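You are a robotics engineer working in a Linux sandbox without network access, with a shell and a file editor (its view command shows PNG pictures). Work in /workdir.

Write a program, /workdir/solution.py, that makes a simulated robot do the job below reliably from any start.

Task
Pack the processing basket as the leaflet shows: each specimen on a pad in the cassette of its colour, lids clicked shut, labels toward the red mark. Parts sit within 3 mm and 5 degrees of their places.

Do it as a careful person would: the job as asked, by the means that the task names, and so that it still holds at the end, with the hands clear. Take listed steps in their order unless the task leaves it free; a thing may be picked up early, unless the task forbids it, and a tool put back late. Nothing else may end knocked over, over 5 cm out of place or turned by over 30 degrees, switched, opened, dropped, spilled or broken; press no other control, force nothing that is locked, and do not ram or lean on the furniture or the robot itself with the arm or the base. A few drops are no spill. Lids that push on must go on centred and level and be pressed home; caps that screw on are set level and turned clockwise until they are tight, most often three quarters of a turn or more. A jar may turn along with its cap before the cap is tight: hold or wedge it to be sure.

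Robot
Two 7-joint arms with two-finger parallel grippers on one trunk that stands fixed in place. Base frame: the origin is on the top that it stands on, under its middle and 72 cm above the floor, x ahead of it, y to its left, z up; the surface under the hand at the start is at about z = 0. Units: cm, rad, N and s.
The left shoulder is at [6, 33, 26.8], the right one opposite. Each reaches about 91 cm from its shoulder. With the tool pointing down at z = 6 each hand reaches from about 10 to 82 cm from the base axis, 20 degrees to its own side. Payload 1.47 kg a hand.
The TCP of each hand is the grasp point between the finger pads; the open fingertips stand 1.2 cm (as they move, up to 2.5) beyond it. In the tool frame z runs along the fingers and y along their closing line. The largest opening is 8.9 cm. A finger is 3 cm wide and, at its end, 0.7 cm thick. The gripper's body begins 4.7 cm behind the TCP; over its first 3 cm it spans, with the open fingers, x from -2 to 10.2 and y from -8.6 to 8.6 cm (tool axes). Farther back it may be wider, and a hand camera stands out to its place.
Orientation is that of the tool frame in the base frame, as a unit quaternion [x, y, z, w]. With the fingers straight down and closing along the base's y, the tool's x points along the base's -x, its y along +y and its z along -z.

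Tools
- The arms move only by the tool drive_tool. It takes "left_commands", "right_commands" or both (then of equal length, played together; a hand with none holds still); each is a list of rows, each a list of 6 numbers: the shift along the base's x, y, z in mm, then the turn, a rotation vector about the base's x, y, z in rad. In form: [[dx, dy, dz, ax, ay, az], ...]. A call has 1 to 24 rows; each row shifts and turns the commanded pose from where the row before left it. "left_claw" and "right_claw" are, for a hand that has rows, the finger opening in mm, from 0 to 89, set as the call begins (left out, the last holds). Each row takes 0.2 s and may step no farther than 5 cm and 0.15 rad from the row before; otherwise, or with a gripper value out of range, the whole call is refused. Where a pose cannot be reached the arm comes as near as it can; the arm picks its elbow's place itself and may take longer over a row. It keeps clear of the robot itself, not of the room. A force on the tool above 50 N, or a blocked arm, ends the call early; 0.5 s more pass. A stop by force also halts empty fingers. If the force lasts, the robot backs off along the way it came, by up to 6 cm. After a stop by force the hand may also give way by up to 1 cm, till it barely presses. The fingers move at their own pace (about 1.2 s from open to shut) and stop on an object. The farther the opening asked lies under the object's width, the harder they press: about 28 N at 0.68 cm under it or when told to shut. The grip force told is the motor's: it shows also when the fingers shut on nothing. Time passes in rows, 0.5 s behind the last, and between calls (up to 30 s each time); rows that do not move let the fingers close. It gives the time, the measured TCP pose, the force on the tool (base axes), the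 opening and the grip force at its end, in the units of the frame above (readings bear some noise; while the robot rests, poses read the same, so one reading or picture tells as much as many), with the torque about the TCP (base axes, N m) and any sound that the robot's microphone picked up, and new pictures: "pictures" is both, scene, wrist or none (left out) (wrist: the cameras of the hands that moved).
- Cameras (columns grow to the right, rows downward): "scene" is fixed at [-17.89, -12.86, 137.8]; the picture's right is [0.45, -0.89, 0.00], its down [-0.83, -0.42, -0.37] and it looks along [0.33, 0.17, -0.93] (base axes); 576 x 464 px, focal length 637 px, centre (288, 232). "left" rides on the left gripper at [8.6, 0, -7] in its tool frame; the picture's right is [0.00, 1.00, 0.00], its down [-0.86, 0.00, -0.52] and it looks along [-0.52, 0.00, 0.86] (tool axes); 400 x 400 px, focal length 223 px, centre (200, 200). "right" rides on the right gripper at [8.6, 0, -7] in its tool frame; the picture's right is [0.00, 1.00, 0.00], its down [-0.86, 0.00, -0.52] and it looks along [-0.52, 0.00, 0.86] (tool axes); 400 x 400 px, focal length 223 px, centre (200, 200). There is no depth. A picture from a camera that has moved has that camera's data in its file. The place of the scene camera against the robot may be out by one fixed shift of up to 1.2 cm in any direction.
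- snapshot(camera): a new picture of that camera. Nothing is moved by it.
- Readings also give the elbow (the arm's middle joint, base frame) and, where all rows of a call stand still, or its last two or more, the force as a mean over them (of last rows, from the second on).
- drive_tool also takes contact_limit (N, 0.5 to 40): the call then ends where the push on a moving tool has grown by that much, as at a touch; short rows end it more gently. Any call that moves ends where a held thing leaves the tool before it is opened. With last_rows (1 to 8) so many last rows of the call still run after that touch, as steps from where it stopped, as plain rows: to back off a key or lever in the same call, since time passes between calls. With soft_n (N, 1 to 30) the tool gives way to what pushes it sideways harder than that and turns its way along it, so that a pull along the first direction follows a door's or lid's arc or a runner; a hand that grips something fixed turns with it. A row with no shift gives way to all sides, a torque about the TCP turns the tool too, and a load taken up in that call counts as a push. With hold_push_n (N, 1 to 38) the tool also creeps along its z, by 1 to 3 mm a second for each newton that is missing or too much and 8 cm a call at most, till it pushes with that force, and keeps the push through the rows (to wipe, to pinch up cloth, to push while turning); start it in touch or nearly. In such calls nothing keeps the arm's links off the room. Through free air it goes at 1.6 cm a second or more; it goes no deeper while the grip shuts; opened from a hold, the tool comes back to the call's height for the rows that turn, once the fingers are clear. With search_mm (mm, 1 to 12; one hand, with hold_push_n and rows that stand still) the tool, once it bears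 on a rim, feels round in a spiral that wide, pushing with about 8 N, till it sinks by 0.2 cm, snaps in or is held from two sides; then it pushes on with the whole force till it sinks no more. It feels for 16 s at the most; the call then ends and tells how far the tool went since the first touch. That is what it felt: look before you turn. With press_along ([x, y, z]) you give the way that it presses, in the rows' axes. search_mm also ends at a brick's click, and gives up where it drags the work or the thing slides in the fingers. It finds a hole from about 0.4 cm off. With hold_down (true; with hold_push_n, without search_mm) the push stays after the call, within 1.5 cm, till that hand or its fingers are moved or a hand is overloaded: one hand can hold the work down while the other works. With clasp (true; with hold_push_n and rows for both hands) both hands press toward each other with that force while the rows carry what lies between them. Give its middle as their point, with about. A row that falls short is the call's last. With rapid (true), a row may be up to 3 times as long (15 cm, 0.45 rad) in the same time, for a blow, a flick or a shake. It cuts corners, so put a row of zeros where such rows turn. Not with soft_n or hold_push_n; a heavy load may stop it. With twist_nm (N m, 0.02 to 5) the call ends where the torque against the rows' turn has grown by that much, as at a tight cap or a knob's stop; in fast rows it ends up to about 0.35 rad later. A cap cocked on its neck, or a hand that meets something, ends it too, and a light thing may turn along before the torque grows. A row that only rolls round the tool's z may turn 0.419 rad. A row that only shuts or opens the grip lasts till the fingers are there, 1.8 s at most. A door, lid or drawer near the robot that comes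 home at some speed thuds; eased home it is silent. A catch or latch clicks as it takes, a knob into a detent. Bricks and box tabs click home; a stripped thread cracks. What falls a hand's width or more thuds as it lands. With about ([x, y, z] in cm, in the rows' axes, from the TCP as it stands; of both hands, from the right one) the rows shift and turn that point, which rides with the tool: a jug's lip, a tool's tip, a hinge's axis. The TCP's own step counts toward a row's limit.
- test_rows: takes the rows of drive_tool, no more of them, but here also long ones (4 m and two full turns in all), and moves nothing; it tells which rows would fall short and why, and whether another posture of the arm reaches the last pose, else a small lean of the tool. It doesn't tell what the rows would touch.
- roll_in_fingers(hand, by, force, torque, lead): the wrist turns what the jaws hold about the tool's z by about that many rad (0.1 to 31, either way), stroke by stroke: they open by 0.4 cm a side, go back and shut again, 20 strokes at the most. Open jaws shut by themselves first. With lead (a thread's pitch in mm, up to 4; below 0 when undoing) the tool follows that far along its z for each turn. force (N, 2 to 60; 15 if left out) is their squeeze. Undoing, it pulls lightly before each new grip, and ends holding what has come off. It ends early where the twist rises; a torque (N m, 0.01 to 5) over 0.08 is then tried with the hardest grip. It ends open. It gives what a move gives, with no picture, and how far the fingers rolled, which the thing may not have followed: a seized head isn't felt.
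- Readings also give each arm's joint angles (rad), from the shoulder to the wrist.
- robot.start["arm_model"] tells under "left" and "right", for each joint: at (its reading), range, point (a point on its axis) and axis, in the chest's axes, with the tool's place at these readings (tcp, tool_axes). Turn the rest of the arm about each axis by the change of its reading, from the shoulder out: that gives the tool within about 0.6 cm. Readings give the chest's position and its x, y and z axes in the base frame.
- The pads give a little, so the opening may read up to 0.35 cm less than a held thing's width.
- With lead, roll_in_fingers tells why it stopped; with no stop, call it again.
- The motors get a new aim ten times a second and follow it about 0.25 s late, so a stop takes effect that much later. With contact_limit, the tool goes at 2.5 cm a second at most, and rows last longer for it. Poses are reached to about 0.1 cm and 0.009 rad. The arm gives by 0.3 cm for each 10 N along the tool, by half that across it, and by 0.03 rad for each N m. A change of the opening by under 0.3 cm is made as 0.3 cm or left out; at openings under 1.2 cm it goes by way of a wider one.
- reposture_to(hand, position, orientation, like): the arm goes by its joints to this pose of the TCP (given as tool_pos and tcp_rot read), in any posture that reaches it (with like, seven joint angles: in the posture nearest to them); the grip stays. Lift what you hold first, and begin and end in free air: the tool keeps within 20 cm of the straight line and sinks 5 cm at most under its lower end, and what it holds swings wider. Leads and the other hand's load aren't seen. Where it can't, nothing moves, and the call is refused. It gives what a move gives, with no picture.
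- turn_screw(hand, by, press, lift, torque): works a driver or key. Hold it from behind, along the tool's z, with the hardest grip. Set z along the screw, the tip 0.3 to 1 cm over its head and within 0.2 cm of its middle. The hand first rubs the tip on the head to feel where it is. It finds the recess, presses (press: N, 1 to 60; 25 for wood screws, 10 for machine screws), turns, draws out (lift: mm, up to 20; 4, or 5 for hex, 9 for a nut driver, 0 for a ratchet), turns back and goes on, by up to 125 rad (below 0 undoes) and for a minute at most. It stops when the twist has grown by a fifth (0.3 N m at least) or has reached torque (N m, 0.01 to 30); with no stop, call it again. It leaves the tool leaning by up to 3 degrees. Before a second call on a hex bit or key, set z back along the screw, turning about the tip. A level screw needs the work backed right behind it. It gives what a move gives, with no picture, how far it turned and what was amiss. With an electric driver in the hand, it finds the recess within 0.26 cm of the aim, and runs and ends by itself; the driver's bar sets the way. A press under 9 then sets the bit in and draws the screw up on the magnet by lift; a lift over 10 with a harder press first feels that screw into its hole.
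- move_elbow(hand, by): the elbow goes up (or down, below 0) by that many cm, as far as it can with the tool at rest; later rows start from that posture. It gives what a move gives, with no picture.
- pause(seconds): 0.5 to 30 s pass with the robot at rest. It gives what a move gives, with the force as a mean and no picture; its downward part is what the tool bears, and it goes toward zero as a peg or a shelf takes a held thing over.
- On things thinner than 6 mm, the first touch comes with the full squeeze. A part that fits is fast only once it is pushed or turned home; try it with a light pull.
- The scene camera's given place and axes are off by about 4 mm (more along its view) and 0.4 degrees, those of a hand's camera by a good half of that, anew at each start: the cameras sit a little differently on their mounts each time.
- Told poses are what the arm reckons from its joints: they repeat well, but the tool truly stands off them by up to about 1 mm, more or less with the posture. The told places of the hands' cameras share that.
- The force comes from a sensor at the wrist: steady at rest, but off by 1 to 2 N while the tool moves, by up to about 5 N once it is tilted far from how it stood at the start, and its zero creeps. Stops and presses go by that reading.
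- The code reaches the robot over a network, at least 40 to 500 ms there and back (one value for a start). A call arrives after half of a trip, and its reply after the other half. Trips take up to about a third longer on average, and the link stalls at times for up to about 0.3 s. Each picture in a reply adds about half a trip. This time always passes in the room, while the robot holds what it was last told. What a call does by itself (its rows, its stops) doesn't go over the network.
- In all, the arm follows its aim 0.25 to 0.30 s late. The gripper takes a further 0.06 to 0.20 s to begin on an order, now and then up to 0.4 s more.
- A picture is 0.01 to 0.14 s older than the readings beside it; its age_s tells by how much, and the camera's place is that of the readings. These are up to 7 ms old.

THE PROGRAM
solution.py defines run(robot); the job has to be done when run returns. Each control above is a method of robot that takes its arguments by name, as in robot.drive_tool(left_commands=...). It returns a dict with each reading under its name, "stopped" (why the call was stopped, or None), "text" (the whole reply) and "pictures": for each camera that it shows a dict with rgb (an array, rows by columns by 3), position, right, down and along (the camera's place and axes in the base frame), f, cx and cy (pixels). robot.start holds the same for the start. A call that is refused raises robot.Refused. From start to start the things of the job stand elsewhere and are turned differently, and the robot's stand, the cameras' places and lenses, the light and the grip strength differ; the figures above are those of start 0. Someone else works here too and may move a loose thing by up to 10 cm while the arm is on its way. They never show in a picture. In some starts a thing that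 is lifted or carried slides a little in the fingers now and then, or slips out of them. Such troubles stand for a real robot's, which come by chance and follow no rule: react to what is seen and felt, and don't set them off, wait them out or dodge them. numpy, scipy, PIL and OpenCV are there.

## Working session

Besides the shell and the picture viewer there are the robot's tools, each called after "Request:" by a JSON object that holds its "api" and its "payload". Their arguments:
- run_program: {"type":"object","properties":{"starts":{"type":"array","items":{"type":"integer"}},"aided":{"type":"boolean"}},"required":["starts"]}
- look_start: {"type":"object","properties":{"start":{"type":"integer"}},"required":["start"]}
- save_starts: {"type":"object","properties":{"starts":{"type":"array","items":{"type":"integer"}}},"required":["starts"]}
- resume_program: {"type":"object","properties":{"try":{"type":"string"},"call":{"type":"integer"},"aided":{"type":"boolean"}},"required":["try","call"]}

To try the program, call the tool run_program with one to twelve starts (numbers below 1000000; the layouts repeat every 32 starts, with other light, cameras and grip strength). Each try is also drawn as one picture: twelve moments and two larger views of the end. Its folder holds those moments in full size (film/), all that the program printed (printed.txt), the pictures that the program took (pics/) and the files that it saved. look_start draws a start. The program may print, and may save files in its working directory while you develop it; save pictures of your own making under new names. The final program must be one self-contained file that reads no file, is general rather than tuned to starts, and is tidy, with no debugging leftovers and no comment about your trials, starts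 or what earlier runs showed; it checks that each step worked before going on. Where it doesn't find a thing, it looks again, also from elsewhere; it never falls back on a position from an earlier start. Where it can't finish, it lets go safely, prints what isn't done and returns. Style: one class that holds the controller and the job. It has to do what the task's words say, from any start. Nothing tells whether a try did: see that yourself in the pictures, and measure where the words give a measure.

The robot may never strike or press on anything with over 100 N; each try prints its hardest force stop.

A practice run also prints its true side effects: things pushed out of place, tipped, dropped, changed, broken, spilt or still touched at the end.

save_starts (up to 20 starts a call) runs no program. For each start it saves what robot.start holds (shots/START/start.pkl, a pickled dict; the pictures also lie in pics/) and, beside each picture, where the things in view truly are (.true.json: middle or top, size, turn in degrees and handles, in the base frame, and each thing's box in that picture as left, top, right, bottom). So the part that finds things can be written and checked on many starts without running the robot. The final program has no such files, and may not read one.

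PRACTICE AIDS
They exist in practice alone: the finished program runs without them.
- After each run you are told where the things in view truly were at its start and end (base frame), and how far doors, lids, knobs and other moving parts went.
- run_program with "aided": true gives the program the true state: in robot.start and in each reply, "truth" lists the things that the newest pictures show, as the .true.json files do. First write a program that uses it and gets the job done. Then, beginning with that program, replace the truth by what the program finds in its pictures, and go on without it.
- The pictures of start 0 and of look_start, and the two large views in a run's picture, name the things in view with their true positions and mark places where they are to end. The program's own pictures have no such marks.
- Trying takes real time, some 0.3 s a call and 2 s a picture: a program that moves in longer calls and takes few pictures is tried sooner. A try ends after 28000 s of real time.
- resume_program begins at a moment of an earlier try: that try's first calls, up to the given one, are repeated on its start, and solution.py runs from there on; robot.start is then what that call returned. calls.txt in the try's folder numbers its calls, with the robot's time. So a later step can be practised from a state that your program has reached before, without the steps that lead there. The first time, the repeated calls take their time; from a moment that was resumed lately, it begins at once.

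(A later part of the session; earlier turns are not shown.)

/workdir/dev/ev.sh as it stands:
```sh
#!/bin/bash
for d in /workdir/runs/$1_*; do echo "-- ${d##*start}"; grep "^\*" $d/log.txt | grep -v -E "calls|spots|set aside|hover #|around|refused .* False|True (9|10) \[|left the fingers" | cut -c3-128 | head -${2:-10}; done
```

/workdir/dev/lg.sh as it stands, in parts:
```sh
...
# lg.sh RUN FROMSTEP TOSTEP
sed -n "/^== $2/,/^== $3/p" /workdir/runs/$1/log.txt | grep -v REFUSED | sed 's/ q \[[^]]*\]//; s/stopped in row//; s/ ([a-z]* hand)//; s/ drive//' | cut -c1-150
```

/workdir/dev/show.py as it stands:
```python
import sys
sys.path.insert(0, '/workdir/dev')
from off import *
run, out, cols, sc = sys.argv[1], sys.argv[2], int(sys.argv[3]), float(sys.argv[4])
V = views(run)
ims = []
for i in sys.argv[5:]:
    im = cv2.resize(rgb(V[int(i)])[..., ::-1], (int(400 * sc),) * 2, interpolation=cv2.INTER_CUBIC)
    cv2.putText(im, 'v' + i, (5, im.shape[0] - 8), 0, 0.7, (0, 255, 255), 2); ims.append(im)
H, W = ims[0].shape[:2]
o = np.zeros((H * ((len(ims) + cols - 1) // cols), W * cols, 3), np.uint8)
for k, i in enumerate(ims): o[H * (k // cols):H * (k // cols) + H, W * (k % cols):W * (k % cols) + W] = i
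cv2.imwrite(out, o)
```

Request:
{"api": "run_program", "payload": {"starts": [185,186,187,188,189,190,191,192,193,194,195,196], "aided": true}}

```text
start 185: the program ran to its end; ended at 1166 s after 727 calls; force stops 0; side effects: none; picture: runs/043_start185/film.png
truly, at the start (base frame, cm): processing basket middle [50.2, 21.3, 3.9], turned -113.0 degrees; upper tier middle [77.4, 3.7, 1.7], turned -167.0 degrees; large cassette middle [89.1, 17.1, 1.3], turned -167.0 degrees; biopsy pad middle [33.3, 14.2, 1.3], turned -169.0 degrees; inked specimen middle [19.0, 3.5, 1.3], turned -169.0 degrees; large cassette middle [67.8, 22.7, 1.3], turned -167.0 degrees; biopsy pad middle [25.4, 12.7, 1.3], turned -169.0 degrees; inked specimen middle [34.7, 6.5, 1.3], turned -169.0 degrees; large cassette middle [86.3, 27.0, 1.3], turned -167.0 degrees; biopsy pad middle [17.5, 11.2, 1.3], turned -169.0 degrees; inked specimen middle [11.1, 2.1, 1.3], turned -169.0 degrees; large cassette middle [77.0, 24.8, 1.3], turned -167.0 degrees; biopsy pad middle [9.7, 9.7, 1.3], turned -169.0 degrees; inked specimen middle [26.8, 5.0, 1.3], turned -169.0 degrees; basket cover middle [75.0, 13.7, 1.8], turned -167.0 degrees; cassette lid middle [36.2, -1.7, 1.4], turned -169.0 degrees
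truly, at the end (base frame, cm): processing basket middle [50.2, 21.3, 3.9], turned -113.0 degrees; upper tier middle [50.3, 21.4, 5.2], turned 67.0 degrees; basket cover middle [50.2, 21.3, 7.9], turned 67.0 degrees; basket leaflet middle [65.9, -18.5, 13.3], turned -170.0 degrees; specimen tray middle [23.0, 3.8, 0.6], turned -169.0 degrees
The basket is packed.
worst true: [('13:pad', [-0.2, 0.14, 0.03, 0.0, 0.0]), ('11:cassette', [-0.15, 0.16, 0.05, 0.0, 0.0])]
[0.01 0.03] calls 727 refused 0 views 127 real 2547

start 186: the program ran to its end; ended at 1876 s after 1134 calls; force stops 0; side effects: none; picture: runs/043_start186/film.png
truly, at the start (base frame, cm): processing basket middle [32.3, 5.3, 3.9], turned -175.0 degrees; upper tier middle [43.1, 28.2, 1.7], turned -83.0 degrees; large cassette middle [31.0, 41.3, 1.3], turned -83.0 degrees; biopsy pad middle [26.9, -15.2, 1.3], turned -81.0 degrees; inked specimen middle [37.1, -29.8, 1.3], turned -81.0 degrees; large cassette middle [23.2, 20.7, 1.3], turned -83.0 degrees; biopsy pad middle [28.1, -23.1, 1.3], turned -81.0 degrees; inked specimen middle [34.6, -14.0, 1.3], turned -81.0 degrees; large cassette middle [20.8, 39.6, 1.3], turned -83.0 degrees; biopsy pad middle [29.4, -31.0, 1.3], turned -81.0 degrees; inked specimen middle [38.3, -37.7, 1.3], turned -81.0 degrees; large cassette middle [22.0, 30.1, 1.3], turned -83.0 degrees; biopsy pad middle [30.6, -38.9, 1.3], turned -81.0 degrees; inked specimen middle [35.8, -21.9, 1.3], turned -81.0 degrees; basket cover middle [32.9, 27.0, 1.8], turned -83.0 degrees; cassette lid middle [42.8, -12.7, 1.4], turned -81.0 degrees
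truly, at the end (base frame, cm): processing basket middle [32.3, 5.3, 3.9], turned -175.0 degrees; upper tier middle [32.3, 5.3, 5.2], turned -175.0 degrees; basket cover middle [32.2, 5.4, 7.9], turned -175.0 degrees; cassette tray middle [32.2, 31.4, 0.5], turned -83.0 degrees; specimen tray middle [36.9, -25.7, 0.6], turned -81.0 degrees; towel middle [28.2, -71.9, 0.1], its own corners [[5.9, -58.7, 0.1], [9.4, -88.7, 0.2], [49.5, -84.5, 0.1], [46.0, -54.6, 0.1]], 100% lying open
The basket is packed.
['3:pad left the fingers']
worst true: [('13:pad', [-0.11, 0.21, 0.03, 0.0, 0.0]), ('16:lid', [-0.07, -0.08, 0.2, 1.0, 0.0])]
[-0.01  0.01] calls 1133 refused 1 views 152 real 3731

start 187: the program ran to its end; ended at 1133 s after 630 calls; force stops 0; side effects: none; picture: runs/043_start187/film.png
truly, at the start (base frame, cm): processing basket middle [31.8, 6.2, 3.9], turned -162.0 degrees; upper tier middle [42.7, 28.4, 1.7], turned -87.0 degrees; large cassette middle [31.5, 42.3, 1.3], turned -87.0 degrees; biopsy pad middle [23.3, -14.3, 1.3], turned -87.0 degrees; inked specimen middle [32.0, -29.8, 1.3], turned -87.0 degrees; large cassette middle [22.4, 22.2, 1.3], turned -87.0 degrees; biopsy pad middle [23.8, -22.2, 1.3], turned -87.0 degrees; inked specimen middle [31.1, -13.8, 1.3], turned -87.0 degrees; large cassette middle [21.3, 41.2, 1.3], turned -87.0 degrees; biopsy pad middle [24.2, -30.2, 1.3], turned -87.0 degrees; inked specimen middle [32.5, -37.8, 1.3], turned -87.0 degrees; large cassette middle [23.0, 33.1, 1.3], turned -164.0 degrees; biopsy pad middle [24.7, -38.2, 1.3], turned -87.0 degrees; inked specimen middle [31.6, -21.8, 1.3], turned -87.0 degrees; basket cover middle [32.5, 27.8, 1.8], turned -87.0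 degrees; cassette lid middle [39.4, -13.3, 1.4], turned -87.0 degrees
truly, at the end (base frame, cm): processing basket middle [31.8, 6.2, 3.9], turned -162.0 degrees; upper tier middle [31.9, 6.2, 5.2], turned -162.0 degrees; basket cover middle [31.8, 6.2, 7.9], turned -161.0 degrees; cassette tray middle [32.1, 32.3, 0.5], turned -87.0 degrees; specimen tray middle [32.3, -25.7, 0.6], turned -87.0 degrees; towel middle [21.1, -70.5, 0.1], its own corners [[-0.2, -55.9, 0.1], [1.2, -86.0, 0.2], [41.5, -84.5, 0.1], [40.0, -54.4, 0.1]], 100% lying open
The basket is packed.
worst true: [('16:lid', [-0.11, -0.02, 0.2, 0.0, 0.0]), ('9:tier', [-0.03, -0.1, -0.1, 0.0, 0.0])]
[-0. -0.] calls 630 refused 0 views 112 real 2388

start 188: the program ran to its end; ended at 1001 s after 642 calls; force stops 1, the hardest at 50 N; side effects: none; picture: runs/043_start188/film.png
truly, at the start (base frame, cm): processing basket middle [24.5, -0.8, 3.9], turned -91.0 degrees; upper tier middle [43.8, 26.0, 1.7], turned -90.0 degrees; large cassette middle [33.3, 40.4, 1.3], turned -90.0 degrees; biopsy pad middle [21.7, -16.9, 1.3], turned -91.0 degrees; inked specimen middle [29.2, -33.0, 1.3], turned -91.0 degrees; large cassette middle [23.1, 20.9, 1.3], turned -90.0 degrees; biopsy pad middle [21.6, -24.9, 1.3], turned -91.0 degrees; inked specimen middle [29.5, -17.0, 1.3], turned -91.0 degrees; large cassette middle [23.0, 39.9, 1.3], turned -90.0 degrees; biopsy pad middle [21.4, -32.9, 1.3], turned -91.0 degrees; inked specimen middle [29.1, -41.0, 1.3], turned -91.0 degrees; large cassette middle [23.0, 30.4, 1.3], turned -90.0 degrees; biopsy pad middle [21.3, -40.9, 1.3], turned -91.0 degrees; inked specimen middle [29.4, -25.0, 1.3], turned -91.0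 degrees; basket cover middle [33.5, 25.9, 1.8], turned -90.0 degrees; cassette lid middle [37.8, -17.2, 1.4], turned -91.0 degrees
truly, at the end (base frame, cm): processing basket middle [24.6, -0.8, 3.9], turned -91.0 degrees; upper tier middle [24.6, -0.8, 5.2], turned 89.0 degrees; basket cover middle [24.6, -0.8, 7.9], turned 89.0 degrees; cassette tray middle [33.3, 30.4, 0.5], turned -90.0 degrees; specimen tray middle [29.8, -29.0, 0.6], turned -91.0 degrees; towel middle [15.1, -72.3, 0.1], its own corners [[-5.1, -56.1, 0.1], [-5.8, -86.2, 0.2], [34.4, -87.8, 0.1], [35.2, -57.7, 0.1]], 100% lying open
The basket is packed.
worst true: [('3:pad', [0.08, 0.18, 0.03, -1.0, 0.0]), ('7:lid', [-0.11, 0.08, 0.1, 0.0, 0.0])]
[-0.02 -0.01] calls 642 refused 0 views 115 real 2163

start 189: the program ran to its end; ended at 1103 s after 691 calls; force stops 0; side effects: none; picture: runs/043_start189/film.png
truly, at the start (base frame, cm): processing basket middle [23.7, 2.2, 3.9], turned 113.0 degrees; upper tier middle [44.7, 26.8, 1.7], turned -87.0 degrees; large cassette middle [33.4, 40.7, 1.3], turned -87.0 degrees; biopsy pad middle [25.8, -15.3, 1.3], turned -86.0 degrees; inked specimen middle [34.7, -30.8, 1.3], turned -86.0 degrees; large cassette middle [24.3, 20.6, 1.3], turned -87.0 degrees; biopsy pad middle [26.3, -23.3, 1.3], turned -86.0 degrees; inked specimen middle [33.6, -14.8, 1.3], turned -86.0 degrees; large cassette middle [23.2, 39.5, 1.3], turned -87.0 degrees; biopsy pad middle [26.9, -31.3, 1.3], turned -86.0 degrees; inked specimen middle [35.2, -38.8, 1.3], turned -86.0 degrees; large cassette middle [23.8, 28.7, 1.3], turned 128.0 degrees; biopsy pad middle [27.4, -39.3, 1.3], turned -86.0 degrees; inked specimen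 middle [34.1, -22.8, 1.3], turned -86.0 degrees; basket cover middle [34.4, 26.2, 1.8], turned -87.0 degrees; cassette lid middle [41.9, -14.3, 1.4], turned -86.0 degrees
truly, at the end (base frame, cm): processing basket middle [23.7, 2.2, 3.9], turned 113.0 degrees; upper tier middle [23.7, 2.3, 5.2], turned -68.0 degrees; basket cover middle [23.7, 2.2, 7.9], turned -68.0 degrees; cassette tray middle [34.0, 30.7, 0.5], turned -87.0 degrees; specimen tray middle [34.9, -26.7, 0.6], turned -86.0 degrees; towel middle [23.9, -71.1, 0.1], its own corners [[2.4, -56.7, 0.1], [4.2, -86.7, 0.2], [44.4, -84.9, 0.1], [42.7, -54.8, 0.1]], 100% lying open
The basket is packed.
worst true: [('16:lid', [0.07, 0.08, 0.2, -1.0, 0.0]), ('15:specimen', [0.13, -0.16, 0.08, -0.0, 0.0])]
[-0.06  0.07] calls 691 refused 0 views 116 real 2443

start 190: the program ran to its end; ended at 1035 s after 646 calls; force stops 0; side effects: none; picture: runs/043_start190/film.png
truly, at the start (base frame, cm): processing basket middle [25.4, 7.3, 3.9], turned -115.0 degrees; upper tier middle [44.8, 30.6, 1.7], turned -92.0 degrees; large cassette middle [34.9, 45.5, 1.3], turned -92.0 degrees; biopsy pad middle [23.2, -10.3, 1.3], turned -91.0 degrees; inked specimen middle [30.6, -26.4, 1.3], turned -91.0 degrees; large cassette middle [23.9, 26.4, 1.3], turned -92.0 degrees; biopsy pad middle [23.0, -18.3, 1.3], turned -91.0 degrees; inked specimen middle [31.0, -10.4, 1.3], turned -91.0 degrees; large cassette middle [24.6, 45.3, 1.3], turned -92.0 degrees; biopsy pad middle [22.8, -26.3, 1.3], turned -91.0 degrees; inked specimen middle [30.5, -34.4, 1.3], turned -91.0 degrees; large cassette middle [24.3, 35.8, 1.3], turned -92.0 degrees; biopsy pad middle [22.7, -34.3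, 1.3], turned -91.0 degrees; inked specimen middle [30.8, -18.4, 1.3], turned -91.0 degrees; basket cover middle [34.5, 31.0, 1.8], turned -92.0 degrees; cassette lid middle [39.3, -10.6, 1.4], turned -91.0 degrees
truly, at the end (base frame, cm): processing basket middle [25.4, 7.3, 3.9], turned -115.0 degrees; upper tier middle [25.5, 7.4, 5.2], turned -115.0 degrees; basket cover middle [25.5, 7.3, 7.9], turned -116.0 degrees; cassette tray middle [34.6, 35.5, 0.5], turned -92.0 degrees; specimen tray middle [31.2, -22.4, 0.6], turned -91.0 degrees; towel middle [16.4, -65.6, 0.1], its own corners [[-3.7, -49.4, 0.1], [-4.6, -79.5, 0.2], [35.6, -81.2, 0.1], [36.5, -51.1, 0.1]], 100% lying open
The basket is packed.
worst true: [('5:specimen', [-0.04, 0.18, -0.02, 0.0, 0.0]), ('11:cassette', [0.02, 0.16, 0.05, 0.0, 0.0])]
[-0.07 -0.05] calls 646 refused 0 views 115 real 2238

start 191: the program ran to its end; ended at 1263 s after 803 calls; force stops 0; side effects: none; picture: runs/043_start191/film.png
truly, at the start (base frame, cm): processing basket middle [31.0, -4.5, 3.9], turned 122.0 degrees; upper tier middle [47.7, 19.7, 1.7], turned -98.0 degrees; large cassette middle [39.4, 35.5, 1.3], turned -98.0 degrees; biopsy pad middle [21.8, -20.8, 1.3], turned -97.0 degrees; inked specimen middle [27.8, -37.6, 1.3], turned -97.0 degrees; large cassette middle [26.5, 17.6, 1.3], turned -98.0 degrees; biopsy pad middle [20.9, -28.8, 1.3], turned -97.0 degrees; inked specimen middle [29.6, -21.7, 1.3], turned -97.0 degrees; large cassette middle [29.1, 36.4, 1.3], turned -98.0 degrees; biopsy pad middle [20.0, -36.7, 1.3], turned -97.0 degrees; inked specimen middle [26.8, -45.6, 1.3], turned -97.0 degrees; large cassette middle [27.8, 27.0, 1.3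], turned -98.0 degrees; inked specimen middle [28.7, -29.7, 1.3], turned -97.0 degrees; basket cover middle [37.5, 21.1, 1.8], turned -98.0 degrees; cassette lid middle [37.8, -22.6, 1.4], turned -97.0 degrees; cassette lid middle [36.9, -30.6, 1.4], turned -97.0 degrees
truly, at the end (base frame, cm): processing basket middle [31.1, -4.5, 3.9], turned 122.0 degrees; upper tier middle [31.1, -4.5, 5.2], turned -58.0 degrees; basket cover middle [31.1, -4.5, 7.9], turned -58.0 degrees; specimen tray middle [28.7, -33.7, 0.6], turned -97.0 degrees; cassette tray middle [38.0, 25.6, 0.5], turned -98.0 degrees
The basket is packed.
['3:pad left the fingers', '8:lid left the fingers', '12:pad left the fingers']
worst true: [('3:pad', [0.06, -0.13, 0.03, 0.0, 180.0]), ('17:lid', [-0.01, -0.14, 0.2, 0.0, 0.0])]
[-0.07 -0.04] calls 803 refused 0 views 143 real 2744

start 192: the program ran to its end; ended at 1188 s after 640 calls; force stops 0; side effects: none; picture: runs/043_start192/film.png
truly, at the start (base frame, cm): processing basket middle [27.5, 13.2, 3.9], turned -102.0 degrees; upper tier middle [43.1, 37.8, 1.7], turned -91.0 degrees; large cassette middle [32.9, 52.4, 1.3], turned -91.0 degrees; biopsy pad middle [20.7, -3.9, 1.3], turned -91.0 degrees; inked specimen middle [28.2, -20.0, 1.3], turned -91.0 degrees; large cassette middle [22.3, 33.1, 1.3], turned -91.0 degrees; biopsy pad middle [20.5, -11.9, 1.3], turned -91.0 degrees; inked specimen middle [28.5, -4.0, 1.3], turned -91.0 degrees; large cassette middle [24.4, 53.0, 1.3], turned -168.0 degrees; biopsy pad middle [20.4, -19.9, 1.3], turned -91.0 degrees; inked specimen middle [28.1, -28.0, 1.3], turned -91.0 degrees; large cassette middle [22.5, 42.6, 1.3], turned -91.0 degrees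; biopsy pad middle [20.3, -27.9, 1.3], turned -91.0 degrees; inked specimen middle [28.3, -12.0, 1.3], turned -91.0 degrees; basket cover middle [32.8, 37.9, 1.8], turned -91.0 degrees; cassette lid middle [36.8, -4.1, 1.4], turned -91.0 degrees
truly, at the end (base frame, cm): processing basket middle [27.5, 13.2, 3.9], turned -102.0 degrees; upper tier middle [27.6, 13.3, 5.2], turned -102.0 degrees; basket cover middle [27.6, 13.2, 7.9], turned -103.0 degrees; cassette tray middle [32.8, 42.4, 0.5], turned -91.0 degrees; towel middle [14.1, -59.3, 0.1], its own corners [[-6.1, -43.1, 0.1], [-6.9, -73.2, 0.2], [33.4, -74.7, 0.1], [34.2, -44.6, 0.1]], 100% lying open; specimen tray middle [28.8, -16.0, 0.6], turned -91.0 degrees
The basket is packed.
worst true: [('14:specimen', [0.05, 0.12, 0.08, -0.0, 0.0]), ('7:lid', [-0.05, 0.1, 0.1, 0.0, 0.0])]
[-0.02 -0.02] calls 639 refused 1 views 115 real 2541

start 193: the program ran to its end; ended at 1049 s after 660 calls; force stops 0; side effects: none; picture: runs/043_start193/film.png
truly, at the start (base frame, cm): processing basket middle [23.9, 2.1, 3.9], turned -30.0 degrees; upper tier middle [43.6, 28.7, 1.7], turned -84.0 degrees; large cassette middle [31.6, 42.0, 1.3], turned -84.0 degrees; biopsy pad middle [26.7, -15.4, 1.3], turned -84.0 degrees; inked specimen middle [36.3, -30.5, 1.3], turned -84.0 degrees; large cassette middle [23.6, 21.5, 1.3], turned -84.0 degrees; biopsy pad middle [27.6, -23.4, 1.3], turned -84.0 degrees; inked specimen middle [34.5, -14.6, 1.3], turned -84.0 degrees; large cassette middle [21.5, 40.3, 1.3], turned -84.0 degrees; biopsy pad middle [28.5, -31.3, 1.3], turned -84.0 degrees; inked specimen middle [37.2, -38.4, 1.3], turned -84.0 degrees; large cassette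 middle [22.5, 30.9, 1.3], turned -84.0 degrees; biopsy pad middle [29.4, -39.3, 1.3], turned -84.0 degrees; inked specimen middle [35.4, -22.5, 1.3], turned -84.0 degrees; basket cover middle [33.4, 27.6, 1.8], turned -84.0 degrees; cassette lid middle [42.7, -13.6, 1.4], turned -84.0 degrees
truly, at the end (base frame, cm): processing basket middle [23.9, 2.1, 3.9], turned -30.0 degrees; upper tier middle [24.0, 2.2, 5.2], turned 150.0 degrees; basket cover middle [23.9, 2.2, 7.9], turned 150.0 degrees; cassette tray middle [32.8, 32.0, 0.5], turned -84.0 degrees; specimen tray middle [36.3, -26.4, 0.6], turned -84.0 degrees; towel middle [27.3, -71.2, 0.1], its own corners [[5.2, -57.8, 0.1], [8.3, -87.7, 0.2], [48.5, -84.1, 0.1], [45.4, -54.1, 0.1]], 100% lying open
The basket is packed.
['7:lid left the fingers']
worst true: [('14:specimen', [0.22, -0.12, 0.08, -0.0, 0.0]), ('17:lid', [-0.02, 0.09, 0.2, 1.0, 0.0])]
[-0.06 -0.01] calls 658 refused 2 views 121 real 2236

start 194: the program ran to its end; ended at 1136 s after 717 calls; force stops 0; side effects: none; picture: runs/043_start194/film.png
truly, at the start (base frame, cm): processing basket middle [24.7, 7.0, 3.9], turned -20.0 degrees; upper tier middle [40.1, 32.6, 1.7], turned -86.0 degrees; large cassette middle [28.7, 46.3, 1.3], turned -86.0 degrees; biopsy pad middle [21.7, -11.1, 1.3], turned -85.0 degrees; inked specimen middle [31.0, -26.2, 1.3], turned -85.0 degrees; large cassette middle [19.8, 26.2, 1.3], turned -86.0 degrees; biopsy pad middle [22.4, -19.0, 1.3], turned -85.0 degrees; inked specimen middle [29.5, -10.3, 1.3], turned -85.0 degrees; large cassette middle [18.5, 45.1, 1.3], turned -86.0 degrees; biopsy pad middle [23.2, -27.0, 1.3], turned -85.0 degrees; inked specimen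 middle [31.7, -34.2, 1.3], turned -85.0 degrees; large cassette middle [19.2, 35.6, 1.3], turned -86.0 degrees; biopsy pad middle [24.0, -34.9, 1.3], turned -85.0 degrees; inked specimen middle [30.2, -18.3, 1.3], turned -85.0 degrees; basket cover middle [29.9, 31.9, 1.8], turned -86.0 degrees; cassette lid middle [37.7, -9.5, 1.4], turned -85.0 degrees
truly, at the end (base frame, cm): processing basket middle [24.7, 7.0, 3.9], turned -20.0 degrees; upper tier middle [24.6, 7.1, 5.2], turned 161.0 degrees; basket cover middle [24.6, 7.1, 7.9], turned 161.0 degrees; cassette tray middle [29.4, 36.4, 0.5], turned -86.0 degrees; towel middle [19.7, -66.6, 0.1], its own corners [[-1.8, -52.2, 0.1], [0.0, -82.3, 0.2], [40.3, -80.3, 0.1], [38.4, -50.3, 0.1]], 100% lying open; specimen tray middle [31.1, -22.2, 0.6], turned -85.0 degrees
The basket is packed.
['4:pad left the fingers', '16:lid left the fingers']
worst true: [('13:pad', [-0.14, 0.15, 0.03, 2.0, 0.0]), ('18:cover', [-0.13, 0.06, -0.1, 1.0, 0.0])]
[-0.    0.02] calls 716 refused 1 views 124 real 2421

start 195: the program ran to its end; ended at 1272 s after 710 calls; force stops 0; side effects: none; picture: runs/043_start195/film.png
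truly, at the start (base frame, cm): processing basket middle [24.8, 14.9, 3.9], turned -141.0 degrees; upper tier middle [38.2, 41.2, 1.7], turned -82.0 degrees; large cassette middle [25.9, 54.0, 1.3], turned -82.0 degrees; biopsy pad middle [24.1, -2.7, 1.3], turned -84.0 degrees; inked specimen middle [33.4, -17.8, 1.3], turned -84.0 degrees; large cassette middle [18.5, 33.3, 1.3], turned -82.0 degrees; biopsy pad middle [24.9, -10.6, 1.3], turned -84.0 degrees; inked specimen middle [31.8, -1.9, 1.3], turned -84.0 degrees; large cassette middle [15.7, 52.1, 1.3], turned -82.0 degrees; biopsy pad middle [25.7, -18.6, 1.3], turned -84.0 degrees; inked specimen middle [34.3, -25.8, 1.3], turned -84.0 degrees; large cassette middle [17.1, 42.7, 1.3], turned -82.0 degrees; biopsy pad middle [26.5, -26.6, 1.3], turned -84.0 degrees; inked specimen middle [32.6, -9.9, 1.3], turned -84.0 degrees; basket cover middle [28.0, 39.7, 1.8], turned -82.0 degrees; cassette lid middle [40.1, -1.1, 1.4], turned -84.0 degrees
truly, at the end (base frame, cm): processing basket middle [24.8, 14.9, 3.9], turned -141.0 degrees; upper tier middle [24.9, 14.9, 5.2], turned -141.0 degrees; basket cover middle [24.8, 15.0, 7.9], turned -141.0 degrees; cassette tray middle [27.3, 44.1, 0.5], turned -82.0 degrees; towel middle [26.2, -59.7, 0.1], its own corners [[3.6, -47.0, 0.1], [7.8, -76.9, 0.2], [47.8, -71.8, 0.1], [43.6, -42.0, 0.1]], 100% lying open; basket leaflet middle [60.6, 28.6, 13.3], turned -76.0 degrees; specimen tray middle [33.5, -13.8, 0.6], turned -84.0 degrees
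The basket is packed.
worst true: [('13:pad', [-0.13, 0.12, 0.03, 0.0, 0.0]), ('10:cassette', [-0.04, 0.13, 0.05, 1.0, 0.0])]
[-0.   -0.03] calls 708 refused 2 views 119 real 2701

start 196: the program ran to its end; ended at 1060 s after 645 calls; force stops 0; side effects: none; picture: runs/043_start196/film.png
truly, at the start (base frame, cm): processing basket middle [19.1, -3.0, 3.9], turned 71.0 degrees; upper tier middle [44.7, 24.1, 1.7], turned -92.0 degrees; large cassette middle [34.7, 38.8, 1.3], turned -92.0 degrees; biopsy pad middle [21.4, -20.5, 1.3], turned -92.0 degrees; inked specimen middle [28.6, -36.8, 1.3], turned -92.0 degrees; large cassette middle [23.9, 19.6, 1.3], turned -92.0 degrees; biopsy pad middle [21.1, -28.5, 1.3], turned -92.0 degrees; inked specimen middle [29.2, -20.8, 1.3], turned -92.0 degrees; large cassette middle [24.4, 38.6, 1.3], turned -92.0 degrees; biopsy pad middle [20.8, -36.5, 1.3], turned -92.0 degrees; inked specimen middle [28.2, -44.8, 1.3], turned -92.0 degrees; large cassette middle [24.9, 32.0, 1.3], turned -91.0 degrees; biopsy pad middle [20.5, -44.5, 1.3], turned -92.0 degrees; inked specimen middle [28.9, -28.8, 1.3], turned -92.0 degrees; basket cover middle [34.5, 24.3, 1.8], turned -92.0 degrees; cassette lid middle [37.5, -21.1, 1.4], turned -92.0 degrees
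truly, at the end (base frame, cm): processing basket middle [19.1, -3.0, 3.9], turned 71.0 degrees; upper tier middle [19.2, -3.0, 5.2], turned -108.0 degrees; basket cover middle [19.1, -3.1, 7.9], turned -109.0 degrees; cassette tray middle [34.5, 28.8, 0.5], turned -92.0 degrees; specimen tray middle [29.2, -32.8, 0.6], turned -92.0 degrees
The basket is packed.
worst true: [('13:pad', [-0.15, -0.14, 0.03, 0.0, 0.0]), ('15:specimen', [0.07, -0.17, 0.08, 0.0, 0.0])]
[ 0.01 -0.03] calls 645 refused 0 views 112 real 2276
```

```bash
cd /workdir; rm -rf runs/043_*/pics; f() { sed 's/ q \[[^]]*\]//; s/stopped in row//; s/ ([a-z]* hand)//; s/ drive//' | cut -c1-170; }; grep "^\*" runs/043_start186/log.txt | cut -c1-150 | head -50; grep -B5 -A3 "passed its limit" runs/043_start188/log.txt | f; dev/ev.sh 043 6 | sed '/-- 186/,/-- 187/d'
```

```text
*   close_on failed #46 1:cassette (50/100)
* SETBACK #118 v28 3:pad the pad left the fingers
*   v35 examine 3:pad [41.34 -23.58 13.67 y-119.7 t0.8] -> False  err [13.24 -0.47 12.57] yaw -38.7 tilt 0 56s
*   refused #402 11:cassette False
*   close_on failed #486 13:pad (88/88)
*   close_on failed #495 13:pad (88/88)
*   v97 spots 13:pad right 4 ['[19.45 -6.80 0.00 y-81.0 t0.0]'] 21s
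*   hover #502 13:pad right (1, 0) cost 4.5 [48.80 -4.98 13.00 y76.3 t0.0] [ 0.6  0.3 -0.   2.   0.   0.9  2.4] 34s
*   set aside #513 13:pad [24.32 -4.70 11.94 y58.4 t0.1] ASTRAY
*   v101 examine 13:pad [24.32 -4.70 11.94 y58.4 t0.1] -> [36.11 4.53 6.24 y8.5 t8.4]  err [-0.32 -0.49  1.64] yaw 2.5 tilt 0 9s
*   v102 spots 13:pad right 5 ['[19.45 -6.80 0.00 y-81.0 t0.0]'] 8s
*   hover #523 13:pad right (0, -1) cost 4.0 [34.73 5.39 15.75 y97.9 t8.4] [ 0.7  0.   0.2  2.3 -0.1  0.7  2.4] 18s
*   close_on failed #530 13:pad (72/86)
*   v112 examine 13:pad [36.04 5.38 5.74 y5.8 t0.0] -> False  err [-0.36  0.38  1.14] yaw -0.2 tilt 0 86s
*   v114 spots 13:pad left 5 ['[16.38 -3.09 0.00 y-36.0 t0.0]'] 25s
*   hover #705 13:pad left (0, -1) cost 4.0 [8.86 -3.60 13.00 y105.0 t0.0] [ 1.4 -0.2  0.   2.6  0.   0.8  0.2] 544s
*   close_on failed #708 13:pad (39/44)
*   v116 spots 13:pad right 4 ['[17.98 -5.61 0.00 y-81.0 t0.0]'] 30s
*   hover #926 13:pad left (1, -1) cost 5.5 [8.39 -1.00 13.00 y-169.1 t0.0] [ 1.4 -0.3  0.1  2.6  0.   0.8  1.7] 715s
*   set aside #941 13:pad [16.42 -3.11 1.15 y143.9 t0.2] 
* [-0.01  0.01] calls 1133 refused 1 views 152 real 3731
  v41 both [29.54 -17.04 0.85 y-90.9 t0.2] err [ 0.04 -0.04 -0.1 ] yaw 0.1 tilt 0 (52/52)
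  #202 right t 321.6 [29.54, -16.97, 3.62] F [-0.1, -0.1, -0.1] w 3.79 9.7   
  v42 hold 6:specimen [0.04 -0.01 0.07 y-0.2 t0.1] err [ 0.02  0.01 -0.04] yaw 0.2 tilt 0 (20/20)
  v42 basket True [24.55 -0.84 0.00 y-91.1 t0.0] err [ 0.05 -0.04 -0.05] yaw -0.1 tilt 0 (41/41)
  v43 hold 6:specimen [0.06 -0.02 0.08 y-0.2 t0.1] err [-0.01 -0.07 -0.06] yaw 0.1 tilt 0 (20/20)
  #212 right t 335.0 [25.17, -4.94, 5.91] F [-0.1, 0.0, 0.6] w 3.79 9.3   9: the force on the tool passed its limit at 50 N (the readings are from after the stop) 
  #213 right t 336.3 [25.19, -4.96, 5.91] F [0.0, -0.9, 1.1] w 3.76 18.9   3: TOUCH 
  lower 6:specimen True 6 [ 0.03 -0.01 -0.02]
  #214 right t 337.4 [25.18, -4.95, 5.9] F [-0.2, -0.3, -0.2] w 4.49 0.0   
-- 185
  close_on failed #88 1:cassette (50/100)
  lower 9:tier True 17 [ 0.04 -0.04  0.05]
  lower 9:tier True 11 [ 0.09 -0.04 -0.04]
-- 188
  close_on failed #335 10:cassette (50/100)
-- 189
  close_on failed #46 1:cassette (58/100)
  lower 9:tier True 17 [ 0.1  -0.09  0.06]
  lower 18:cover True 56 [ 0.1  -0.29 -0.05]
-- 190
  close_on failed #73 2:cassette (58/100)
  slide #229 6:specimen [0.20 -0.00 0.00 y-0.0 t0.0] [ 0.21  0.04 -0.02 -0.    0.  ]
-- 191
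  v26 examine 3:pad [35.44 -9.13 11.71 y147.8 t0.0] -> [30.28 -8.70 3.59 y-89.4 t8.7]  err [ 0.    0.02 -0.11] yaw -0.4 tilt 1
  v63 examine 8:lid [33.10 0.87 10.61 y-62.5 t0.1] -> [39.05 3.03 0.00 y-85.5 t0.0] UPTURNED err [ 6.35 11.23 -3.35] yaw -27.5
  v93 examine 12:pad [38.75 -34.83 12.61 y11.2 t0.4] -> [49.77 -29.47 0.00 y-89.4 t0.0]  err [-0.03  0.03  0.  ] yaw 0.6 tilt 
  close_on failed #533 12:pad (88/88)
  v97 examine 12:pad [49.77 -29.49 0.00 y-89.3 t0.0] -> [49.79 -29.49 0.00 y-89.4 t0.0]  err [-0.01  0.01  0.  ] yaw 0.6 tilt 
  close_on failed #547 12:pad (88/88)
-- 192
  close_on failed #78 2:cassette (55/100)
  refused #424 12:pad True
-- 193
  v19 hold 2:cassette [-0.14 0.04 0.54 y0.2 t4.6] err [ 0.04 -0.08  0.17] yaw -0.1 tilt 4 (40/40)
  v20 hold 2:cassette [-0.13 0.00 0.59 y0.2 t4.0] err [-0.04 -0.08  0.13] yaw 0.1 tilt 1 (40/40)
  v49 examine 7:lid [28.88 -4.14 10.65 y-48.8 t0.2] -> [28.24 -1.89 3.67 y-51.4 t9.3]  err [-14.47  11.76   2.57] yaw 32.6 til
  v119 hold 18:cover [-0.04 -0.01 0.69 y0.3 t0.3] err [ 0.01 -0.03  0.04] yaw -0.2 tilt 0 (125/125)
-- 194
  v31 examine 4:pad [27.09 1.50 10.56 y-19.3 t0.0] -> [26.49 0.83 0.88 y-107.3 t42.5]  err [ 0.59 -0.11 -1.27] yaw -87.3 tilt 
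  close_on failed #182 4:pad (40/88)
  v36 examine 4:pad [26.49 0.83 0.88 y-107.3 t42.5] -> [26.30 0.61 2.03 y-19.6 t52.2]  err [ 0.05 -0.04 -0.05] yaw 0.4 tilt 53
  v111 examine 16:lid [20.98 9.01 7.63 y-19.6 t0.1] -> [20.99 8.99 5.86 y-18.6 t0.0]  err [-0.01 -0.01  2.66] yaw 0.4 tilt 0 1
-- 195
  press #75 1:cassette False
  slide #291 6:specimen [-0.05 0.16 0.00 y0.0 t0.0] [-0.07  0.2  -0.02  0.    0.  ]
  slide #595 15:specimen [0.05 -0.18 0.00 y0.0 t0.0] [ 0.04 -0.14  0.08  0.    0.  ]
-- 196
```

```bash
cd /workdir; f() { sed 's/ q \[[^]]*\]//; s/stopped in row//; s/ ([a-z]* hand)//; s/ drive//' | cut -c1-190; }; sed -n '/^== 13:pad/,/^== 14/p' runs/043_start186/log.txt | grep -v "detect.*\[\]$" | grep -v "fall short" | grep -v REFUSED | f | head -56; sed -n '/^== 13:pad/,/^== 14/p' runs/043_start186/log.txt | grep -E "fall short|REFUSED" | cut -c1-170 | sed -n '1~3p' | head -12; sed -n '/^== 18:cov/,$p' runs/043_start189/log.txt | grep -E "hold|basket|lower|seat|TRUE" | f; grep mount runs/043_start189/log.txt;  python3 dev/show.py 043_start186 /tmp/a.png 4 0.8 100 101 102 103 113 115 117 118
```

```text
== 13:pad teal #475 t=707.0 real=1463
  v92 detect pad teal 30 ['[48.92 -5.61 1.10 y-99.0 t0.0]']
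  #478 right t 713.4 [45.49, -25.98, 27.97] F [0.4, 0.1, 0.7] w 5.36 0.1   
  hover #480 13:pad right (0, 0) cost 0.0 [48.92 -5.61 13.00 y-9.0 t0.0] [ 0.5  0.2  0.1  2.  -0.   0.9 -2.4] 10s
  v93 inspect 13:pad True [48.75 -4.97 0.00 y-103.9 t0.0] err [0.05 0.03 0.  ] yaw 0.1 tilt 180 (44/44)
  v94 both [48.77 -4.99 -0.17 y-103.7 t0.5] err [ 0.07  0.01 -0.17] yaw 0.3 tilt 180 (88/88)
  #485 right t 724.2 [48.76, -4.94, 3.09] F [0.4, -0.3, 1.9] w 5.4 0.2   6: TOUCH 
  #486 right t 725.3 [48.77, -4.91, 3.1] F [0.0, -0.7, 1.9] w 5.4 0.0   3: TOUCH 
*   close_on failed #486 13:pad (88/88)
  hover #489 13:pad right (0, 0) cost 0.0 [48.77 -4.99 13.00 y-13.7 t0.0] [ 0.5  0.3  0.1  2.  -0.   0.9 -2.3] 6s
  v95 inspect 13:pad True [48.84 -4.99 -0.37 y-103.7 t0.0] err [ 0.14  0.01 -0.37] yaw 0.3 tilt 180 (44/44)
  v96 both [48.80 -4.98 -0.16 y-103.7 t0.8] err [ 0.11  0.02 -0.16] yaw 0.3 tilt 180 (88/88)
  #494 right t 735.8 [48.77, -5.01, 3.12] F [0.3, -0.1, 1.8] w 5.36 0.4   6: TOUCH 
  #495 right t 736.8 [48.76, -4.99, 3.12] F [0.2, -0.1, 1.3] w 5.4 0.6   2: TOUCH 
*   close_on failed #495 13:pad (88/88)
  #498 right t 747.2 [35.23, -2.87, 23.99] F [0.4, -0.2, 0.9] w 8.87 0.0   
*   v97 spots 13:pad right 4 ['[19.45 -6.80 0.00 y-81.0 t0.0]'] 21s
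  #500 right t 748.7 [35.23, -2.87, 23.98] F [0.4, -0.2, 0.9] w 6.37 0.1   
*   hover #502 13:pad right (1, 0) cost 4.5 [48.80 -4.98 13.00 y76.3 t0.0] [ 0.6  0.3 -0.   2.   0.   0.9  2.4] 34s
  v98 inspect 13:pad True [48.71 -4.88 -0.27 y-103.7 t0.0] err [ 0.01  0.12 -0.27] yaw 0.3 tilt 180 (44/44)
  v99 both [48.70 -4.90 -0.14 y-103.8 t2.2] err [ 0.01  0.11 -0.14] yaw 0.2 tilt 180 (83/88)
  #509 right t 762.6 [48.71, -4.93, 2.27] F [0.2, -0.7, 3.4] w 5.4 16.2   
  #512 repos right t 769.1 [24.34, -4.67, 14.21] F [0.6, -0.1, 0.3] w 4.71 0.0 thud stopped: the held thing left the tool 
*   set aside #513 13:pad [24.32 -4.70 11.94 y58.4 t0.1] ASTRAY
  v101 both [37.03 5.04 4.66 y-174.6 t0.1] err [0.63 0.04 0.06] yaw -0.6 tilt 0 (9/18)
*   v101 examine 13:pad [24.32 -4.70 11.94 y58.4 t0.1] -> [36.11 4.53 6.24 y8.5 t8.4]  err [-0.32 -0.49  1.64] yaw 2.5 tilt 0 9s
  #519 right t 780.3 [35.2, -2.87, 23.99] F [0.4, -0.5, 0.9] w 8.87 0.1   
*   v102 spots 13:pad right 5 ['[19.45 -6.80 0.00 y-81.0 t0.0]'] 8s
  #521 right t 782.0 [35.2, -2.88, 23.98] F [0.5, -0.5, 0.7] w 5.4 0.2   
*   hover #523 13:pad right (0, -1) cost 4.0 [34.73 5.39 15.75 y97.9 t8.4] [ 0.7  0.   0.2  2.3 -0.1  0.7  2.4] 18s
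  v104 both [36.04 5.38 5.74 y5.8 t2.4] err [-0.36  0.38  1.14] yaw -0.2 tilt 0 (72/86)
  #529 right t 793.2 [35.92, 7.13, 8.45] F [-0.3, -0.8, 4.6] w 3.88 0.4   
  #530 right t 794.4 [35.94, 7.06, 8.26] F [2.0, -0.7, 1.8] w 5.36 0.0   
*   close_on failed #530 13:pad (72/86)
  v106 both [37.31 3.92 2.16 y-174.5 t0.1] err [ 0.91 -1.18  0.06] yaw 0.5 tilt 0 (0/0)
  v106 both [36.45 5.03 4.61 y-174.6 t1.3] err [0.05 0.03 0.  ] yaw -0.6 tilt 0 (40/42)
  v108 both [36.10 6.01 2.16 y-174.5 t0.1] err [-0.3   0.91  0.06] yaw 0.5 tilt 0 (0/0)
  v108 both [36.39 5.16 4.57 y-174.6 t0.8] err [-0.01  0.16 -0.03] yaw -0.6 tilt 0 (22/24)
  v110 both [37.25 4.52 2.16 y-174.5 t0.1] err [ 0.85 -0.58  0.06] yaw 0.5 tilt 0 (0/0)
  v110 both [29.10 5.26 2.14 y177.7 t0.1] err [0.9  0.86 0.04] yaw -7.3 tilt 0 (0/0)
  v110 both [36.43 4.95 4.58 y-174.5 t1.2] err [ 0.03 -0.05 -0.02] yaw -0.5 tilt 0 (58/58)
  v112 both [36.52 5.85 2.16 y-174.5 t0.1] err [0.12 0.75 0.06] yaw 0.5 tilt 0 (0/0)
  v112 both [36.38 4.90 4.76 y-174.7 t0.8] err [-0.02 -0.09  0.16] yaw -0.7 tilt 0 (30/32)
*   v112 examine 13:pad [36.04 5.38 5.74 y5.8 t0.0] -> False  err [-0.36  0.38  1.14] yaw -0.2 tilt 0 86s
  v113 detect pad teal 30 ['[8.42 -1.96 1.10 y-165.0 t0.0]']
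  #563 left t 871.2 [29.97, 43.13, 29.98] F [0.5, 0.0, -0.5] w 5.4 0.1   
  #701 left t 1141.0 [35.29, 2.79, 24.09] F [0.4, 0.3, -0.5] w 8.87 0.0   
*   v114 spots 13:pad left 5 ['[16.38 -3.09 0.00 y-36.0 t0.0]'] 25s
  #703 left t 1142.7 [35.29, 2.79, 24.09] F [0.4, 0.1, -0.4] w 5.4 0.1   
*   hover #705 13:pad left (0, -1) cost 4.0 [8.86 -3.60 13.00 y105.0 t0.0] [ 1.4 -0.2  0.   2.6  0.   0.8  0.2] 544s
  v115 inspect 13:pad True [7.21 -1.23 0.00 y-169.1 t0.0] err [ 0.01 -0.03 -0.  ] yaw -0.1 tilt 0 (39/44)
  #707 left t 1147.9 [8.04, -3.12, 7.23] F [0.6, 0.3, -0.5] w 5.4 0.1   t: 1147.9
left_tool_pos: [8.04, -3.12, 7.23]
left_tcp_rot: [0.778, -0.628, -0.001, -0.002]
left_force: [0.6, 0.3, -0.5]
left_moment: [-0.02, 0.1, 0.02]
  #551 test right hand would fall short: row 1 (row 1: the arm would meet the robot's body; short by 3.7 cm and 0.0 rad; no clear posture reaches the last pose fr
  #571 test left hand would fall short: row 1 (row 1: the arm would meet the robot's body; short by 3.7 cm and 0.0 rad; no clear posture reaches the last pose fro
  #596 test right hand would fall short: row 1 (row 1: the arm would meet the robot's body; short by 3.7 cm and 0.0 rad; no clear posture reaches the last pose fr
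  #620 test left hand would fall short: row 1 (row 1: the arm would meet the robot's body; short by 3.7 cm and 0.0 rad; no clear posture reaches the last pose fro
  #644 test left hand would fall short: row 1 (row 1: the arm would meet the robot's body; short by 3.7 cm and 0.0 rad; no clear posture reaches the last pose fro
  #664 test right hand would fall short: row 1 (row 1: the arm would meet the robot's body; short by 3.7 cm and 0.0 rad; no clear posture reaches the last pose fr
  #683 test left hand would fall short: row 1 (row 1: the arm would meet the robot's body; short by 3.7 cm and 0.0 rad; no clear posture reaches the last pose fro
  #717 test left hand would fall short: row 1 (row 1: the arm would meet the robot's body; short by 7.7 cm and 0.0 rad; no clear posture reaches the last pose fro
  #744 test right hand would fall short: row 1 (row 1: the arm would meet the robot's body; short by 7.9 cm and 0.0 rad; no clear posture reaches the last pose fr
  #763 test left hand would fall short: row 1 (row 1: the arm would meet the robot's body; short by 7.7 cm and 0.0 rad; no clear posture reaches the last pose fro
  #789 test left hand would fall short: row 1 (row 1: the arm would meet the robot's body; short by 7.7 cm and 0.0 rad; no clear posture reaches the last pose fro
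  #816 test right hand would fall short: row 1 (row 1: the arm would meet the robot's body; short by 7.9 cm and 0.0 rad; no clear posture reaches the last pose fr
  v113 hold 18:cover [-0.04 -0.05 -0.01 y-0.3 t0.2] err [-0.11  0.03  0.03] yaw 0.1 tilt 0 (121/121)
  v113 basket True [23.55 2.34 -0.04 y112.7 t0.6] err [-0.15  0.18 -0.09] yaw -0.3 tilt 0 (115/121)
  v114 hold 18:cover [-0.03 -0.01 0.01 y-0.1 t0.2] err [-0.06  0.    0.08] yaw 0.6 tilt 0 (122/122)
*   lower 18:cover True 56 [ 0.1  -0.29 -0.05]
  v115 seat 18:cover True [-0.14 0.07 -0.03 y-0.2 t0.4] err [-0.15  0.06  0.03] yaw 0.5 tilt 0 (169/169)
  TRUE 18:cover [ 0.   0.  -0.1 -1.   0. ]
  mount right True [-0.12 -0.13  0.12] [-0.08 -2.3  -0.92] [23.68 2.14 0.00 y-67.1 t0.0] err [-0.02 -0.06 -0.05] yaw -0.1 tilt 0
  mount left True [0.09 0.09 0.35] [ 1.09 -0.55 -0.66] [23.65 2.18 0.00 y113.1 t0.0] err [-0.05 -0.02 -0.05] yaw 0.1 tilt 0
```

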